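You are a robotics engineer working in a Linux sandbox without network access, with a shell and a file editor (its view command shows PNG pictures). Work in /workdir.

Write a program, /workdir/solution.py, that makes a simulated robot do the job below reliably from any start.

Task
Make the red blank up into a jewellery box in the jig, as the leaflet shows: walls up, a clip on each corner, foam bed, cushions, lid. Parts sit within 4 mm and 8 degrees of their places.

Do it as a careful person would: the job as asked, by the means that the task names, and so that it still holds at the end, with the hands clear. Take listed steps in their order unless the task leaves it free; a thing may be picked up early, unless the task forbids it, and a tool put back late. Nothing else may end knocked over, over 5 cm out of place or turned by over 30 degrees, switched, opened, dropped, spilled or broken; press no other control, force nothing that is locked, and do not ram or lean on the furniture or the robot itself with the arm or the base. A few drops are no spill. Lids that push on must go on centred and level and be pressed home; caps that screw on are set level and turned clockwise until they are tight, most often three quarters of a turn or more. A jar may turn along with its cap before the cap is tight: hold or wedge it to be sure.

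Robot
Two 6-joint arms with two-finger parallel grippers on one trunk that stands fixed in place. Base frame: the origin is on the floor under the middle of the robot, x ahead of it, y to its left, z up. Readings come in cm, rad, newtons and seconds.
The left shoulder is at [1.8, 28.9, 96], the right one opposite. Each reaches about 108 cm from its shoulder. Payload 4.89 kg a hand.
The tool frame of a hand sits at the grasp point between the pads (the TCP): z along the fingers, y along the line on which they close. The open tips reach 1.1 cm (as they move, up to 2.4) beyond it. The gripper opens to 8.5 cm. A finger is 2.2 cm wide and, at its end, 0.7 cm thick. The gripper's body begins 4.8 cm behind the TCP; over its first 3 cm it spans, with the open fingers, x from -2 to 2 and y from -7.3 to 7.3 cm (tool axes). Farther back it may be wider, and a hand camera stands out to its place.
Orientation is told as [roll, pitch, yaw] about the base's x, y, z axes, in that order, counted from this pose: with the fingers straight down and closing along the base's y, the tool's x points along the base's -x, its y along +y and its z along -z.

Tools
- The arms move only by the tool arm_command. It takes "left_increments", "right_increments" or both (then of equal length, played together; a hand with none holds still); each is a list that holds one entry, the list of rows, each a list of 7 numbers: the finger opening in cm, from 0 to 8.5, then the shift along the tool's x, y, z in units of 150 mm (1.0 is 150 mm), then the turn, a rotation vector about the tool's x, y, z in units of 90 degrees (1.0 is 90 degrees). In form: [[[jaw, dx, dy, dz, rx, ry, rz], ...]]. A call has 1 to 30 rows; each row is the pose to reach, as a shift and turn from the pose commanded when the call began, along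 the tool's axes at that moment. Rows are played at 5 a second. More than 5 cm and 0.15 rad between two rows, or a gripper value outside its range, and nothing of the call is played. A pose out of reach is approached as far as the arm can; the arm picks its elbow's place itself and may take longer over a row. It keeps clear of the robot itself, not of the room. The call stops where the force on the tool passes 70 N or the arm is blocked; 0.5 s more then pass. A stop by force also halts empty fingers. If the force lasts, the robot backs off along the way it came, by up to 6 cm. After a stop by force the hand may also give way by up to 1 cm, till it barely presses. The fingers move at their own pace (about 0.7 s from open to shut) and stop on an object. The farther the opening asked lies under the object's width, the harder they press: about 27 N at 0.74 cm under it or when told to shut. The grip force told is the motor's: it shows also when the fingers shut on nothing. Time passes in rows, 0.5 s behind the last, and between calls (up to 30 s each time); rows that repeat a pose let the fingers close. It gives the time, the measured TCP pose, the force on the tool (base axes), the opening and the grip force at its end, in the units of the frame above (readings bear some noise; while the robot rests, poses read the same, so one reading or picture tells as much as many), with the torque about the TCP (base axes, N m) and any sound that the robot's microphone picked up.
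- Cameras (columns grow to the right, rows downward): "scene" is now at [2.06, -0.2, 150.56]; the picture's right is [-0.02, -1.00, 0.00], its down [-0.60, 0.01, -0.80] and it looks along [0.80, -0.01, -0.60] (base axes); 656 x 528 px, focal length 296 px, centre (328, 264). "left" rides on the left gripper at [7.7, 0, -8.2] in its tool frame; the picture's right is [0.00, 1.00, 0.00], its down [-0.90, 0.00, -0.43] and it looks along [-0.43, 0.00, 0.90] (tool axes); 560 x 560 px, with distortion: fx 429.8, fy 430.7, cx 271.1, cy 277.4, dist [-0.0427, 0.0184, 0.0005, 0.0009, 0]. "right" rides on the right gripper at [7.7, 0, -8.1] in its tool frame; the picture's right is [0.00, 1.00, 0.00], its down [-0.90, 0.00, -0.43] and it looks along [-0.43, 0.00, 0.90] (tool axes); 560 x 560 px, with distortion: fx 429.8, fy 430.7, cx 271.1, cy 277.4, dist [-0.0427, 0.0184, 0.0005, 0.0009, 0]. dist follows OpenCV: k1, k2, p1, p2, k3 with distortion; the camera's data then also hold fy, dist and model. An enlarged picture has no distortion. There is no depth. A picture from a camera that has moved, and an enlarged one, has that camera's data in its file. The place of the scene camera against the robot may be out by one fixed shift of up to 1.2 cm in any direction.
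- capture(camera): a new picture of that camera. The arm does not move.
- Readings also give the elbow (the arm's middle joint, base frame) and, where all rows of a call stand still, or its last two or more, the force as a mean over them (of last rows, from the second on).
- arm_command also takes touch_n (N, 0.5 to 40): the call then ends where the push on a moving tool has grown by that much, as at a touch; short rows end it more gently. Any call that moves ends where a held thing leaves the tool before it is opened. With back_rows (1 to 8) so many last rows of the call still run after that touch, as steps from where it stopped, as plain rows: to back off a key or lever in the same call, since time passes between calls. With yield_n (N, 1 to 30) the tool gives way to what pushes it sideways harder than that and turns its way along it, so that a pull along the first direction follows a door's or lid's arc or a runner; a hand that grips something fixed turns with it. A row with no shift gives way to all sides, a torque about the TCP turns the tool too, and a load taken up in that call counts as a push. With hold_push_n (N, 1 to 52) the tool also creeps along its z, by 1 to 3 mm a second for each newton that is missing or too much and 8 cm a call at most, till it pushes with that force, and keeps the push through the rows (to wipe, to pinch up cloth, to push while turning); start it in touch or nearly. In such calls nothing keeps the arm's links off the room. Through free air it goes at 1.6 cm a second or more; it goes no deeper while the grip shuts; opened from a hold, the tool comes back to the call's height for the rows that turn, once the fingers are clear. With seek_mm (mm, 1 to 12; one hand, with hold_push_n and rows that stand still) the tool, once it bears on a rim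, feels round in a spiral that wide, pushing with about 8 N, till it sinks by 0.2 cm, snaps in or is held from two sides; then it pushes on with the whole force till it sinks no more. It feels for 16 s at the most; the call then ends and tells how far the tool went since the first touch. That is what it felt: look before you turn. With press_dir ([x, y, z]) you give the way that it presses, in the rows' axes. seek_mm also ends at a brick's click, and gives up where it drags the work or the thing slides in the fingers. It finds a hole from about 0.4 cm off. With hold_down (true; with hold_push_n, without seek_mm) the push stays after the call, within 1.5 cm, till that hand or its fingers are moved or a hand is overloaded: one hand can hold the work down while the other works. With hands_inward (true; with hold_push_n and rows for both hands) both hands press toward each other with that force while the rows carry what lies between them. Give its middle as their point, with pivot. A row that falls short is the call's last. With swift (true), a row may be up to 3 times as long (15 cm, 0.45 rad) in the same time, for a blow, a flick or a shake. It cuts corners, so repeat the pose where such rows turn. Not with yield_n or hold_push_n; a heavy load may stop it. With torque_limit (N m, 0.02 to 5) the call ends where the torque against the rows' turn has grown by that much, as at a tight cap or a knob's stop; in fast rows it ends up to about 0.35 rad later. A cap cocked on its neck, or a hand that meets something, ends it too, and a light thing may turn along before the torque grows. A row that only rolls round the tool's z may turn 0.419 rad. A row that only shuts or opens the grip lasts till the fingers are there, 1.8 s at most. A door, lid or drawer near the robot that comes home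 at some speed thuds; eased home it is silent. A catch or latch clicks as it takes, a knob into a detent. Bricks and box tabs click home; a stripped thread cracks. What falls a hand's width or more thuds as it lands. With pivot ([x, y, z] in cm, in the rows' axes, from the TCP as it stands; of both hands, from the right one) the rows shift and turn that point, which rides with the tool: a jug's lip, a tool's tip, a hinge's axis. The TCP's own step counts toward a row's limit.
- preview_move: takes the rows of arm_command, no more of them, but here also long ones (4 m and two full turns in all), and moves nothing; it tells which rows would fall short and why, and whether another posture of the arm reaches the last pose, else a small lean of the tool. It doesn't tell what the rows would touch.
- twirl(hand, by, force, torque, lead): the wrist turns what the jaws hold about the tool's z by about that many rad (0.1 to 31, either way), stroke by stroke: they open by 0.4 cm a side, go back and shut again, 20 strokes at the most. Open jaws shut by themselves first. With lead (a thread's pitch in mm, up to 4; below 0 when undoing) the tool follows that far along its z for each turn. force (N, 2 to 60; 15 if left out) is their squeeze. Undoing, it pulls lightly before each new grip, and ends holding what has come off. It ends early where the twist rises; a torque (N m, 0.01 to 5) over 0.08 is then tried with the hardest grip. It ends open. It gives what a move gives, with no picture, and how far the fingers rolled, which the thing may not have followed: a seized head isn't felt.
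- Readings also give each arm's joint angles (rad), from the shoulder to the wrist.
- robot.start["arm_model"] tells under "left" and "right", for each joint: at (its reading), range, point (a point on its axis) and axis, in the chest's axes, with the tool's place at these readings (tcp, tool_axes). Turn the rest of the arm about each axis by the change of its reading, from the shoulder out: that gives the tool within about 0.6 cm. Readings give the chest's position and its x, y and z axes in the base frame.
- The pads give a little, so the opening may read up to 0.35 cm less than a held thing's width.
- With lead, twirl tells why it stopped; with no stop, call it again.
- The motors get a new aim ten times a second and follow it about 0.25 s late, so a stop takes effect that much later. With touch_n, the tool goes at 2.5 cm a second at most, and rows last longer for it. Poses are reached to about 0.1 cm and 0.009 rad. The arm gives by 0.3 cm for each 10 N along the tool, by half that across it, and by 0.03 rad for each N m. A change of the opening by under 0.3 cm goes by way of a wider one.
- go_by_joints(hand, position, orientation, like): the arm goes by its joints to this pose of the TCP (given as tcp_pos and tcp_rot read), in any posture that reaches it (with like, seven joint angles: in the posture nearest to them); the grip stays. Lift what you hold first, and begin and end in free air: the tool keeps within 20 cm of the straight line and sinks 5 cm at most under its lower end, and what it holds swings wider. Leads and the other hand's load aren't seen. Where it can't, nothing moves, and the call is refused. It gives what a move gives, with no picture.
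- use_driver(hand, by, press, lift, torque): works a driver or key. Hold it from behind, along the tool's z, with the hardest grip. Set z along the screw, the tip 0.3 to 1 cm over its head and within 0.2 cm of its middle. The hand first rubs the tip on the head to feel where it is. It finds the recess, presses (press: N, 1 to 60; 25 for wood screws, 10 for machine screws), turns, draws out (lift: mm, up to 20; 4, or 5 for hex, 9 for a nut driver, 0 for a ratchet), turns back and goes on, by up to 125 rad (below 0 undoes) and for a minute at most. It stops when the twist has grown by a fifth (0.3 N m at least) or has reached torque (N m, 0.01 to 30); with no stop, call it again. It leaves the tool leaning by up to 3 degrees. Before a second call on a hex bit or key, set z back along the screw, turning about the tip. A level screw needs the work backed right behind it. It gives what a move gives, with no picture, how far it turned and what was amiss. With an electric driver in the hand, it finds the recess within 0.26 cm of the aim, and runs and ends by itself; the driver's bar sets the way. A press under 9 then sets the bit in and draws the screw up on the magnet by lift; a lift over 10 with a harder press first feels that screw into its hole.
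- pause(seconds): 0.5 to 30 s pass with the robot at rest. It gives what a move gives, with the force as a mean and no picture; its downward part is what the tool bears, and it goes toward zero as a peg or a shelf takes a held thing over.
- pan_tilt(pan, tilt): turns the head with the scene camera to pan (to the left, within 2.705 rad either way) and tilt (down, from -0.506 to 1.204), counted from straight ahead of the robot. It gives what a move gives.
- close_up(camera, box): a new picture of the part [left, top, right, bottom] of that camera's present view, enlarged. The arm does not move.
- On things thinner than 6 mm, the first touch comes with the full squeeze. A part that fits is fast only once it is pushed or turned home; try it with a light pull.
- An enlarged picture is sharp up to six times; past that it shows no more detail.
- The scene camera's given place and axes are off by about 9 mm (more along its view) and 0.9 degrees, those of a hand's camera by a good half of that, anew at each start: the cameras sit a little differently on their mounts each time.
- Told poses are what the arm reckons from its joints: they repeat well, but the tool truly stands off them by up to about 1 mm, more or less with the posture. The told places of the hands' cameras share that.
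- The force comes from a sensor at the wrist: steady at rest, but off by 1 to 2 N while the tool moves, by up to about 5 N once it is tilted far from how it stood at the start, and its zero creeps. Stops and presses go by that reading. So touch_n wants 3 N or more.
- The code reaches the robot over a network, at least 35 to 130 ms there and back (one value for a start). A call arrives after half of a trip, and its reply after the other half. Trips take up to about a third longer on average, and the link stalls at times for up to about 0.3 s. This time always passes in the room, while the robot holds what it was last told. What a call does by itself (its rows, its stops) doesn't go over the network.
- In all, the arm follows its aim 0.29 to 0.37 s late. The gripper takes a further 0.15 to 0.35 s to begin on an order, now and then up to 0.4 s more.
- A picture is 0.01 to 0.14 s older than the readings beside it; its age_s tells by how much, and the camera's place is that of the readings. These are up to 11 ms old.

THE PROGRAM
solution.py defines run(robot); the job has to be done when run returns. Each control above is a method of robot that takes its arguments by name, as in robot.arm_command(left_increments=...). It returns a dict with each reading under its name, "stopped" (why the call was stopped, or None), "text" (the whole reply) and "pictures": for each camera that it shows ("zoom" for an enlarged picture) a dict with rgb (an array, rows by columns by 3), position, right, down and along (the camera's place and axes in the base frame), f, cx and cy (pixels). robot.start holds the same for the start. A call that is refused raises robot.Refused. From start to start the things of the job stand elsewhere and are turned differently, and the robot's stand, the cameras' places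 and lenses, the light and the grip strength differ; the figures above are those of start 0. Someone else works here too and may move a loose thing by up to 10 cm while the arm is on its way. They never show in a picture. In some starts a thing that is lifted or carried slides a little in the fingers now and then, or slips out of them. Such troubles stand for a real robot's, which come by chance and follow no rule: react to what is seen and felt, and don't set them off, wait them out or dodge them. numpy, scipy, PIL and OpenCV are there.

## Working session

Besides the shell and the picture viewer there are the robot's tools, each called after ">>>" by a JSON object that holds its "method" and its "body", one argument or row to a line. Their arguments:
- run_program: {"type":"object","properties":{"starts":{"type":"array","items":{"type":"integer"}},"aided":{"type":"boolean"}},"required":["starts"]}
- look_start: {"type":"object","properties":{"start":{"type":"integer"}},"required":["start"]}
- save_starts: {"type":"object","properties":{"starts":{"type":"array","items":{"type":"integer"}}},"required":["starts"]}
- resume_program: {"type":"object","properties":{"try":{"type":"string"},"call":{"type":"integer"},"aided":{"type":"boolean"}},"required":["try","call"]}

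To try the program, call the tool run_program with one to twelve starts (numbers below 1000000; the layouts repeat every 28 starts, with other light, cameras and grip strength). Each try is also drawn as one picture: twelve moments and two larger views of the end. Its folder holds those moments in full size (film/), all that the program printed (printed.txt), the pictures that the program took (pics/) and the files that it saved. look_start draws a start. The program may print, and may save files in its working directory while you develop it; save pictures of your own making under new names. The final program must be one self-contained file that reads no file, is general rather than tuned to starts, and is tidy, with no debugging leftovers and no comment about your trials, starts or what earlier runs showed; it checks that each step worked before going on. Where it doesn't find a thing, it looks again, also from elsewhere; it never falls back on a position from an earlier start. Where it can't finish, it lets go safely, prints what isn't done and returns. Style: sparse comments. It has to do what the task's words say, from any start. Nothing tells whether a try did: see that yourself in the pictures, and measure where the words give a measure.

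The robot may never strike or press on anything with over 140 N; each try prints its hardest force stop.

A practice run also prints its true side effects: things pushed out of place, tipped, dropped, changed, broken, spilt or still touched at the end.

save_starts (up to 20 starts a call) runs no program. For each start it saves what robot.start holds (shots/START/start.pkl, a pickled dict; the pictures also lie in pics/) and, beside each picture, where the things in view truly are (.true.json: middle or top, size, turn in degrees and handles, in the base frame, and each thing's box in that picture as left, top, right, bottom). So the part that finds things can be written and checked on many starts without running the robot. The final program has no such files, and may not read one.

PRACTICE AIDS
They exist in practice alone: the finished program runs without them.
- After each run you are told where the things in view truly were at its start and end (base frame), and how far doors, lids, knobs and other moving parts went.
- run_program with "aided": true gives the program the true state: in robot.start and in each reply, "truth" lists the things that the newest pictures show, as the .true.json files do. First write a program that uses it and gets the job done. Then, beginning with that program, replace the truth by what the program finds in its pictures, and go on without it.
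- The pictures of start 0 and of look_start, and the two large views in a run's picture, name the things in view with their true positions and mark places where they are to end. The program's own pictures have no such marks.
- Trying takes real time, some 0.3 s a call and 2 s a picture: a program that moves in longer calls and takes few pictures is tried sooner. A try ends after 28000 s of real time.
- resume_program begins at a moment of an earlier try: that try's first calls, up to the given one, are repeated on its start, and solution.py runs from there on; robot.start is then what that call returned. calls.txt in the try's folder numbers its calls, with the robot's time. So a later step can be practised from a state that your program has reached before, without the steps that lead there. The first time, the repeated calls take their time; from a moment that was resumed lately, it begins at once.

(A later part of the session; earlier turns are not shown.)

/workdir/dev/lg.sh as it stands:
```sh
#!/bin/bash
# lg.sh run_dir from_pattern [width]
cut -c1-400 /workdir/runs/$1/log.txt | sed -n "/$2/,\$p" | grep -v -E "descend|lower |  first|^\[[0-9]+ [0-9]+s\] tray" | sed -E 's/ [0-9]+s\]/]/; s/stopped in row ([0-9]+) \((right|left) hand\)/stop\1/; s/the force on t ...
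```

View /workdir/runs/022_start124/film.png

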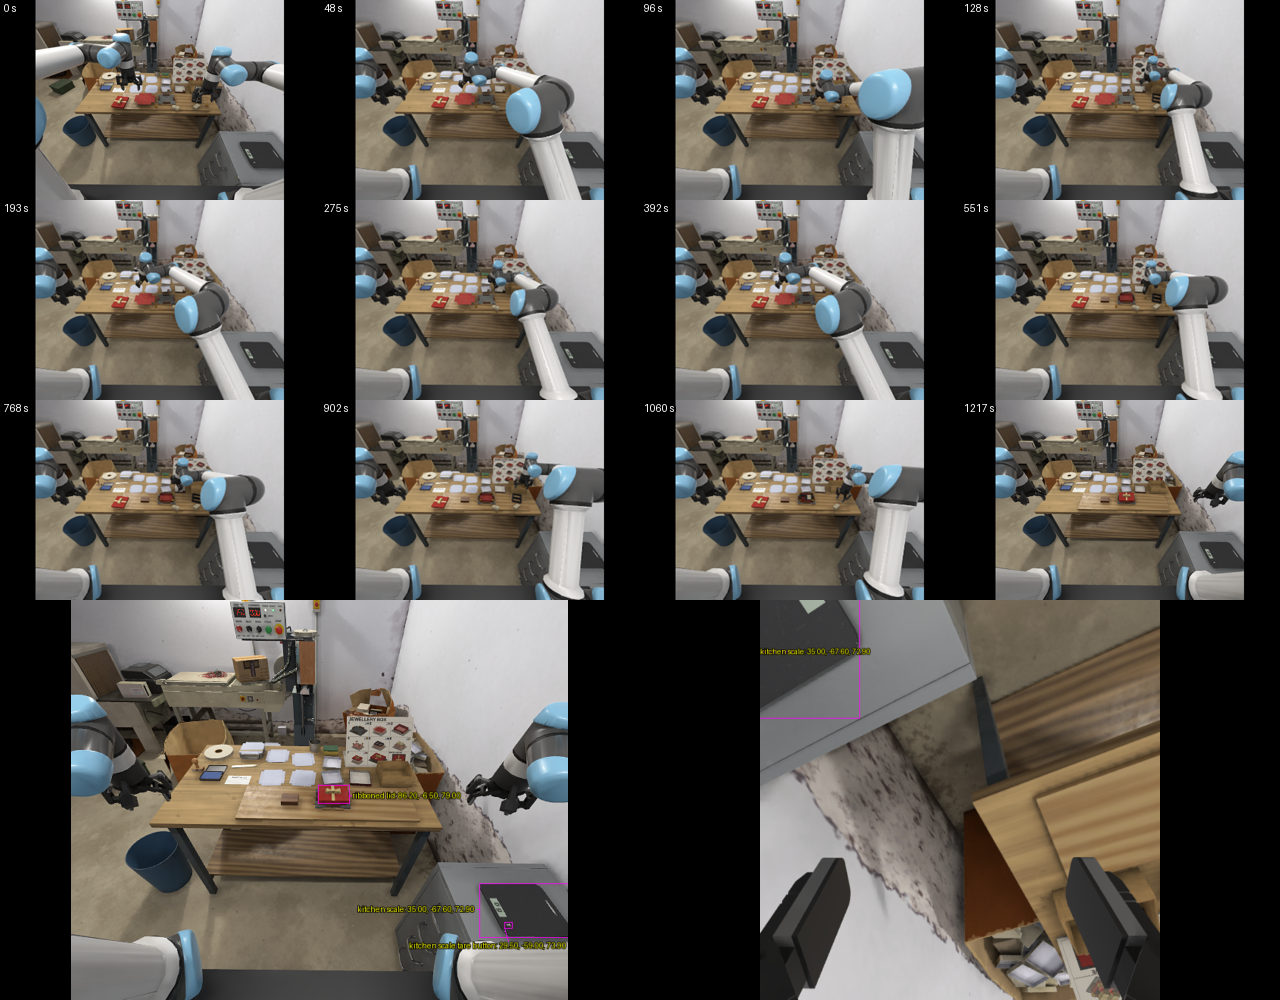

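```bash
cd /workdir/dev; for s in 112 116 120 123 124 128; do echo == $s; grep -h -E "DONE cushions|felt" ../runs/022_start$s/log.txt | cut -c1-900; done; ./lg.sh 022_start124 "pinch" | head -120
```

```text
== 112
[20 51s] felt 0.121 [86.2 -11.518 75.136] [0.029 -0.308 -0.308]
[492 1432s] DONE cushions [[red tray blank [86.3 -11.5 75.3] -90.0 0] [corner clip [81.9 -17.3 77.7] 180.0 0] [corner clip [81.9 -5.7 77.7] 90.0 0] [corner clip [90.5 -17.3 77.7] -90.0 0] [corner clip [90.5 -5.7 77.7] 0.0 0] [foam bed [86.2 -11.4 76.2] 90.0 0] [ring cushion [86.1 -8.6 76.7] 89.0 0] [ring cushion [86.1 -14.1 76.8] 89.0 0] [ribboned lid [84.5 31.0 76.1] -173.0 0]]
== 116
[21 54s] felt -0.008 [81.22 -1.507 75.176] [-0.409 0.129 0.08]
[507 1527s] DONE cushions [[red tray blank [81.3 -1.5 75.3] -90.0 0] [corner clip [85.5 -7.3 77.7] -90.0 0] [corner clip [85.5 4.2 77.7] 0.0 0] [corner clip [76.9 4.2 77.7] 90.0 0] [corner clip [76.9 -7.3 77.7] -179.0 0] [foam bed [81.1 -1.5 76.2] -90.0 0] [ring cushion [81.0 1.3 76.7] 91.0 0] [ring cushion [81.2 -4.3 76.7] -90.0 0] [ribboned lid [79.1 52.5 74.7] 130.0 0]]
== 120
[20 53s] felt 0.01 [86.198 -11.529 75.156] [0.479 -0.091 -0.462]
[490 1481s] DONE cushions [[red tray blank [86.3 -11.5 75.3] -90.0 0] [corner clip [90.5 -17.3 77.7] -90.0 0] [corner clip [90.5 -5.8 77.7] 0.0 0] [corner clip [81.9 -5.7 77.7] 90.0 0] [corner clip [81.9 -17.4 77.7] -180.0 0] [foam bed [86.2 -11.5 76.2] 90.0 0] [ring cushion [86.1 -14.2 76.7] 90.0 0] [ring cushion [86.2 -8.7 76.7] -90.0 0] [ribboned lid [90.3 29.2 76.1] -154.0 9]]
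== 123
[20 51s] felt 0.075 [81.263 -16.637 75.126] [-0.486 -0.14 0.491]
[503 1495s] DONE cushions [[red tray blank [81.3 -16.5 75.3] -90.0 0] [corner clip [76.9 -22.3 77.7] -180.0 0] [corner clip [76.9 -10.8 77.7] 91.0 0] [corner clip [85.5 -22.3 77.7] -90.0 0] [corner clip [85.5 -10.8 77.7] 0.0 0] [foam bed [81.1 -16.6 76.2] -91.0 0] [ring cushion [81.2 -13.7 76.7] 89.0 0] [ring cushion [81.0 -19.4 76.7] 89.0 0] [ribboned lid [73.2 27.5 75.8] 175.0 7]]
== 124
[20 52s] felt 0.196 [86.19 -6.53 75.146] [-0.256 0.013 -0.213]
[476 1375s] DONE cushions [[red tray blank [86.3 -6.5 75.3] -90.0 0] [corner clip [81.9 -12.3 77.7] -180.0 0] [corner clip [90.5 -0.8 77.7] 0.0 0] [corner clip [81.9 -0.8 77.7] 90.0 0] [corner clip [90.5 -12.3 77.7] -90.0 0] [foam bed [86.2 -6.5 76.2] -90.0 0] [ring cushion [86.3 -3.6 76.7] -90.0 0] [ring cushion [86.2 -9.2 76.7] -90.0 0] [ribboned lid [81.1 36.7 76.1] 172.0 0]]
== 128
[20 52s] felt 0.109 [81.222 -1.473 75.136] [0.221 -0.187 -0.573]
[490 1454s] DONE cushions [[red tray blank [81.3 -1.5 75.3] -90.0 0] [corner clip [76.9 -7.2 77.7] 180.0 0] [corner clip [85.5 -7.3 77.7] -89.0 0] [corner clip [85.5 4.3 77.7] 0.0 0] [corner clip [76.9 4.3 77.7] 90.0 0] [foam bed [81.2 -1.5 76.2] 90.0 0] [ring cushion [81.2 1.2 76.7] 90.0 0] [ring cushion [81.1 -4.3 76.7] -90.0 0] [ribboned lid [78.1 45.1 75.8] -88.0 8]]
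[159] pinch 1.21 0 5.05 1 0.44 0.44
[174] inspect blank [-0.01 0.03 2.02] [[3.19 0.97 1] [3.15 0.97 0]] [ERR [0.04 -0.07 0.15] 0 -91.0]
[174] blank [-0.04 0.06 2.02] 0.08 0.01 [[[far -0.0] [left 1.0] [near 24.3] [right -0.0]] [[[86.1 -6.4 77.1] -91.0 0]]]
[182] press [0.0 0.0 2.12] [1.5 0.2 29.4] 0.88
[194] press [2.6 -3.9 1.92] [1.0 -5.5 45.2] 1.33
[207] press [-2.6 3.9 1.92] [-7.4 5.6 52.0] 1.34
[218]    right [86.87 -5.99 77.77] [0.00 -0.03 0.26] F [-2.4 0.0 4.1] gap 0.0 15.2 stop1: the force on the tool passed its limit at 70 N (the readings are []
[218] press [0.0 0.0 1.92] [-2.0 0.0 4.7] 1.75
[225] press [0.0 0.0 0.52] [-3.1 -1.2 25.8] 0.4
[232] box 0.77 [0.07 -0.01 0.13] [0.00 -0.0 -0.0] W 85.6 88.6 88.2 86.0 [[[86.2 -6.5 75.3] -90.0 0]]]
[232] DONE walls 
[238] inspect clip [0.97 -17.97 0.13] [[5.36 0.92 1] [5.16 0.91 0]] [ERR [-0.03 -0.01 0.08] 0 -30.0]
[238] plan 1.31 right -2 [-4.18 -5.68 2.65] width 0.72  leans [0.02 0.0] strains [0.12 2.52]
[241] take clip [5.82 0.83] [-0.00 -0.02 -0.00] [ERR [-0.03 -0.04 0.08] 0 -30.0]
[244] gripped 0.72 0.73 [0.0 0.1 0.1]
[246] in hand clip 3.84 [-0.0 0.0 -0.13] [0.0 0.01 -0.0] [ERR [0.02 0.05 0.09] 1 -179.0]
[252] pushed True [0.00 0.01 -0.02] [0.1 -0.6 2.6] W 84.5 85.7 89.0 89.2 [[[86.2 -6.5 75.3] -90.0 1]]] [ERR [0.01 0.01 0.07] 1 180.0]
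[260] press [0.0 0.0 0.72] [-2.4 -1.4 19.9] 0.58
[267] seated clip [5.79 0.88] [-0.01 -0.02 -0.04] 0.01 [ERR [0.01 -0.01 0.1] 0 180.0] W 85.5 86.2 88.4 88.6 [[[86.2 -6.5 75.3] -90.0 0]]]
[273] inspect clip [-10.22 9.96 0.13] [[5.36 0.92 0] [0.08 0.91 176]] [ERR [-0.07 -0.05 0.09] 0 -138.0]
[273] plan 3.35 right 0 [-4.18 5.68 2.65] width 0.72  leans [0.00 0.0] strains [0.13 2.55]
[275] take clip [5.12 0.95] [0.02 0.00 0.0] [ERR [-0.05 -0.05 0.09] 0 -138.0]
[278] gripped 0.72 0.69 [-0.7 0.4 -0.4]
[280] in hand clip 4.19 [0.00 0.0 -0.03] [0.0 0.01 0.0] [ERR [0.05 -0.04 0.14] 0 90.0]
[286] pushed True [-0.05 -0.01 -0.00] [-0.5 0.2 2.6] W 85.2 88.7 88.4 86.0 [[[86.2 -6.5 75.3] -90.0 0]]] [ERR [-0.0 0.01 0.09] 1 90.0]
[294] press [0.0 0.0 0.72] [-1.5 1.0 19.2] 0.58
[301] seated clip [5.96 0.79] [-0.04 0.03 -0.05] 0.01 [ERR [0.01 -0.05 0.1] 0 90.0] W 86.3 88.8 87.6 86.0 [[[86.2 -6.5 75.3] -90.0 0]]]
[307] inspect clip [-8.15 -37.63 0.13] [[5.60 0.88 1] [4.96 0.88 0]] [ERR [-0.05 -0.08 0.13] 0 8.0]
[307] plan 3.84 right 0 [4.18 -5.68 2.65] width 0.72  leans [0.01 0.0] strains [0.10 2.74]
[310] take clip [4.93 0.93] [0.01 -0.01 -0.00] [ERR [-0.03 -0.1 0.13] 0 8.0]
[313] gripped 0.72 0.69 [-0.8 -0.1 -0.7]
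[315] in hand clip 1.61 [-0.00 0.0 0.02] [-0.0 0.02 -0.0] [ERR [-0.06 0.03 0.09] 1 -90.0]
[321] pushed True [-0.00 -0.09 0.02] [-0.8 -1.1 3.4] W 88.5 86.7 85.6 88.4 [[[86.3 -6.5 75.3] -90.0 0]]] [ERR [-0.04 -0.01 0.13] 1 -90.0]
[329] press [0.0 0.0 0.72] [-1.3 0.5 20.4] 0.57
[336] seated clip [5.15 0.80] [0.08 -0.03 -0.02] 0.01 [ERR [-0.13 -0.01 0.1] 0 -90.0] W 88.6 86.8 85.3 88.0 [[[86.3 -6.5 75.3] -90.0 0]]]
[342] inspect clip [14.82 -19.69 -1.05] [[4.41 0.82 1] [3.89 0.82 1]] [ERR [0.02 -0.03 0.05] 0 89.0]
[342] plan 7.00 right 4.0 [-7.0 -18.0 0.12] width 0.72  leans [0.51 0.52] strains [0.34 0.10]
[344] take clip [3.38 0.90] [0.00 -0.00 0.0] [ERR [0.03 -0.04 0.05] 0 89.0]
[347] gripped 0.72 0.69 [-1.3 0.5 -0.5]
[349] in hand clip 2.73 [-0.00 0.0 0.02] [-0.0 -0.00 0.0] [ERR [0.04 0.01 0.03] 1 -180.0]
[359] inspect clip [-7.00 -17.99 0.12] [[5.32 0.92 0] [4.79 0.92 2]] [ERR [0.03 -0.02 0.09] 0 -180.0]
[359] plan 3.51 right -1 [4.18 5.68 2.65] width 0.72  leans [0.26 0.26] strains [0.14 3.04]
[361] take clip [5.02 0.89] [0.05 0.00 0.0] [ERR [0.08 -0.02 0.09] 0 -180.0]
[364] gripped 0.72 0.73 [0.3 -0.3 -0.2]
[367] in hand clip 5.09 [-0.01 0.0 0.07] [0.0 0.01 0.0] [ERR [-0.02 -0.0 -0.0] 0 0.0]
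[373] pushed True [-0.07 -0.04 -0.10] [-0.5 -0.2 0.8] W 88.8 88.3 85.1 86.6 [[[86.3 -6.5 75.3] -90.0 0]]] [ERR [-0.06 -0.0 -0.01] 1 0.0]
[381] press [0.0 0.0 0.72] [-2.6 -0.7 20.6] 0.61
[388] seated clip [5.57 0.71] [0.10 0.04 -0.03] 0.01 [ERR [-0.13 -0.05 0.1] 0 0.0] W 88.8 88.4 85.2 86.4 [[[86.3 -6.5 75.3] -90.0 0]]]
[389] pressed W 88.8 88.4 85.2 86.4 [[[86.3 -6.5 75.3] -90.0 0]]] [[[81.9 -12.3 77.7] -180.0 0] [[90.5 -0.8 77.7] 0.0 0] [[81.9 -0.8 77.7] 90.0 0] [[90.5 -12.3 77.7] -90.0 0]]
[389] DONE clips 
[395] inspect foam bed [1.91 -30.30 0.06] [[4.91 0.85 1] [2.13 0.83 7]] [ERR [0.0 -0.03 -0.05] 0 -16.0]
[395] plan 0.55 right 0 [0.03 0.00 1.12] width 1.8  leans [0.01 0.0] strains [0.32 0.23]
[398] take foam bed [3.48 0.86] [0.00 0.02 0.00] [ERR [0.01 -0.01 -0.04] 0 -16.0]
[401] gripped 1.8 1.82 [-1.0 -0.2 -0.1]
[403] in hand foam bed 4.09 [0.03 0.0 0.11] [0.0 -0.00 -0.0] [ERR [0.02 -0.04 0.0] 1 -90.0]
[410]    more [-0.00 0.01 -0.09] [0.5 -0.1 5.5] [-0.07 0.19 0.03] W 88.6 88.4 85.3 86.4 [[[86.3 -6.5 75.3] -90.0 0]]] [ERR [0.03 -0.01 -0.03] 0 -90.0]
[418] seated foam bed [4.85 0.76] [-0.00 0.00 -0.03] 0.01 [ERR [0.03 -0.02 0.07] 0 -90.0] W 88.6 88.4 85.3 86.4 [[[86.3 -6.5 75.3] -90.0 0]]]
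[418] DONE foam bed 
[424] inspect cushion [-12.12 -7.90 0.67] [[3.32 0.95 1] [2.46 0.94 6]] [ERR [-0.03 -0.04 0.08] 0 -20.0]
[424] plan 1.83 right 0 [0.03 -2.73 1.67] width 3.6  leans [0.01 0.0] strains [0.00 0.99]
[427] take cushion [4.07 0.97] [0.01 0.01 -0.00] [ERR [-0.02 -0.03 0.08] 0 -20.0]
[430] gripped 3.6 3.56 [-0.6 0.6 -0.5]
[432] in hand cushion 3.36 [0.02 0.0 -0.00] [-0.0 0.01 0.0] [ERR [0.03 -0.02 0.02] 1 -90.0]
[439]    more [-0.00 0.01 -0.11] [-2.1 -0.4 4.3] [-0.01 -0.18 0.0] W 88.6 88.4 85.3 86.4 [[[86.3 -6.5 75.3] -90.0 0]]] [ERR [0.02 -0.06 0.01] 1 -90.0]
[447] seated cushion [3.49 0.88] [-0.09 0.01 0.04] 0.02 [ERR [0.02 -0.07 0.12] 0 -90.0] W 88.6 88.4 85.3 86.4 [[[86.3 -6.5 75.3] -90.0 0]]]
[453] inspect cushion [-10.63 -26.90 0.67] [[3.87 0.94 3] [3.77 0.94 2]] [ERR [-0.04 -0.05 0.14] 0 43.0]
[453] plan 2.21 right 0 [0.02 2.76 1.67] width 3.6  leans [0.25 0.26] strains [0.00 0.32]
[456] take cushion [1.98 0.93] [0.04 -0.00 -0.00] [ERR [0.0 -0.05 0.14] 0 43.0]
[459] gripped 3.6 3.56 [0.0 -0.5 0.0]
[461] in hand cushion 2.41 [-0.19 0.0 0.12] [-0.0 -0.02 -0.0] [ERR [0.03 -0.09 -0.05] 4 -89.0]
[466]    right [86.03 -3.77 79.9] [0.0 -0.24 -0.00] F [-0.1 0.0 -0.2] gap 3.56 14.9 stop11: touch
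[468]    more [0.04 0.00 -0.01] [-1.2 0.4 3.0] [-0.17 -0.12 -0.05] W 88.6 88.4 85.3 86.4 [[[86.3 -6.5 75.3] -90.0 0]]] [ERR [-0.02 -0.06 0.01] 3 -90.0]
[476] seated cushion [3.21 0.92] [0.07 0.15 -0.06] 0.02 [ERR [-0.08 -0.17 0.12] 0 -90.0] W 88.6 88.4 85.3 86.4 [[[86.3 -6.5 75.3] -90.0 0]]]
[476] DONE cushions [[red tray blank [86.3 -6.5 75.3] -90.0 0] [corner clip [81.9 -12.3 77.7] -180.0 0] [corner clip [90.5 -0.8 77.7] 0.0 0] [corner clip [81.9 -0.8 77.7] 90.0 0] [corner cli
[483] inspect lid [-5.06 43.17 0.78] [[6.60 0.79 0] [-0.91 0.69 28]] [ERR [0.02 -0.06 -0.23] 0 172.0]
[483] plan 6.13 left 4 [-2.0 20.0 2.12] width 2.2  leans [0.00 0.0] strains [0.00 0.13]
[485] take lid [4.84 0.78] [0.01 -0.00 0.00] [ERR [0.04 -0.07 -0.23] 0 172.0]
[488] gripped 2.2 2.21 [0.4 0.5 0.3]
[490] in hand lid 3.85 [0.01 0.0 -0.09] [0.0 0.01 -0.00] [ERR [-0.04 -0.06 -0.1] 0 -145.0]
[501] inspect lid [-1.99 20.00 2.12] [[6.73 0.79 0] [-1.04 0.64 30]] [ERR [-0.04 -0.05 -0.22] 0 -145.0]
[501] plan -0.00 right -1 [0.03 0.00 3.65] width 2.2  leans [0.25 0.26] strains [0.40 0.05]
[503] take lid [5.41 0.80] [0.00 0.01 0.00] [ERR [-0.03 -0.04 -0.21] 0 -145.0]
[506] gripped 2.2 2.21 [-0.2 0.1 -0.5]
[508] in hand lid 3.76 [0.02 0.0 -0.12] [0.0 -0.00 -0.0] [ERR [0.01 0.01 -0.16] 0 -90.0]
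[515]    more [-0.00 -0.04 0.02] [-1.3 0.2 4.9] [0.01 0.01 0.01] W 88.5 88.1 85.3 86.4 [[[86.3 -6.5 75.3] -90.0 0]]] [ERR [0.02 -0.06 -0.18] 0 -90.0]
[516]    right [86.22 -7.12 81.74] [-0.00 -0.25 1.57] F [-0.4 -0.3 0.4] gap 2.21 19.4 stop5: touch
[516] home [-0.4 -0.3 0.4] [-0.00 0.03 -0.08]
[524] seated lid [6.5 0.79] [-0.01 -0.02 -0.03] 0.00 [ERR [0.03 -0.02 -0.2] 0 -90.0] W 88.5 88.2 85.4 86.4 [[[86.3 -6.5 75.3] -90.0 0]]]
[524] END [[red tray blank [86.3 -6.5 75.3] -90.0 0] [corner clip [81.9 -12.3 77.7] -180.0 0] [corner clip [90.5 -0.8 77.7] 0.0 0] [corner clip [81.9 -0.7 77.7] 90.0 0] [corner clip [90.5 -1
[524] DONE lid 
```

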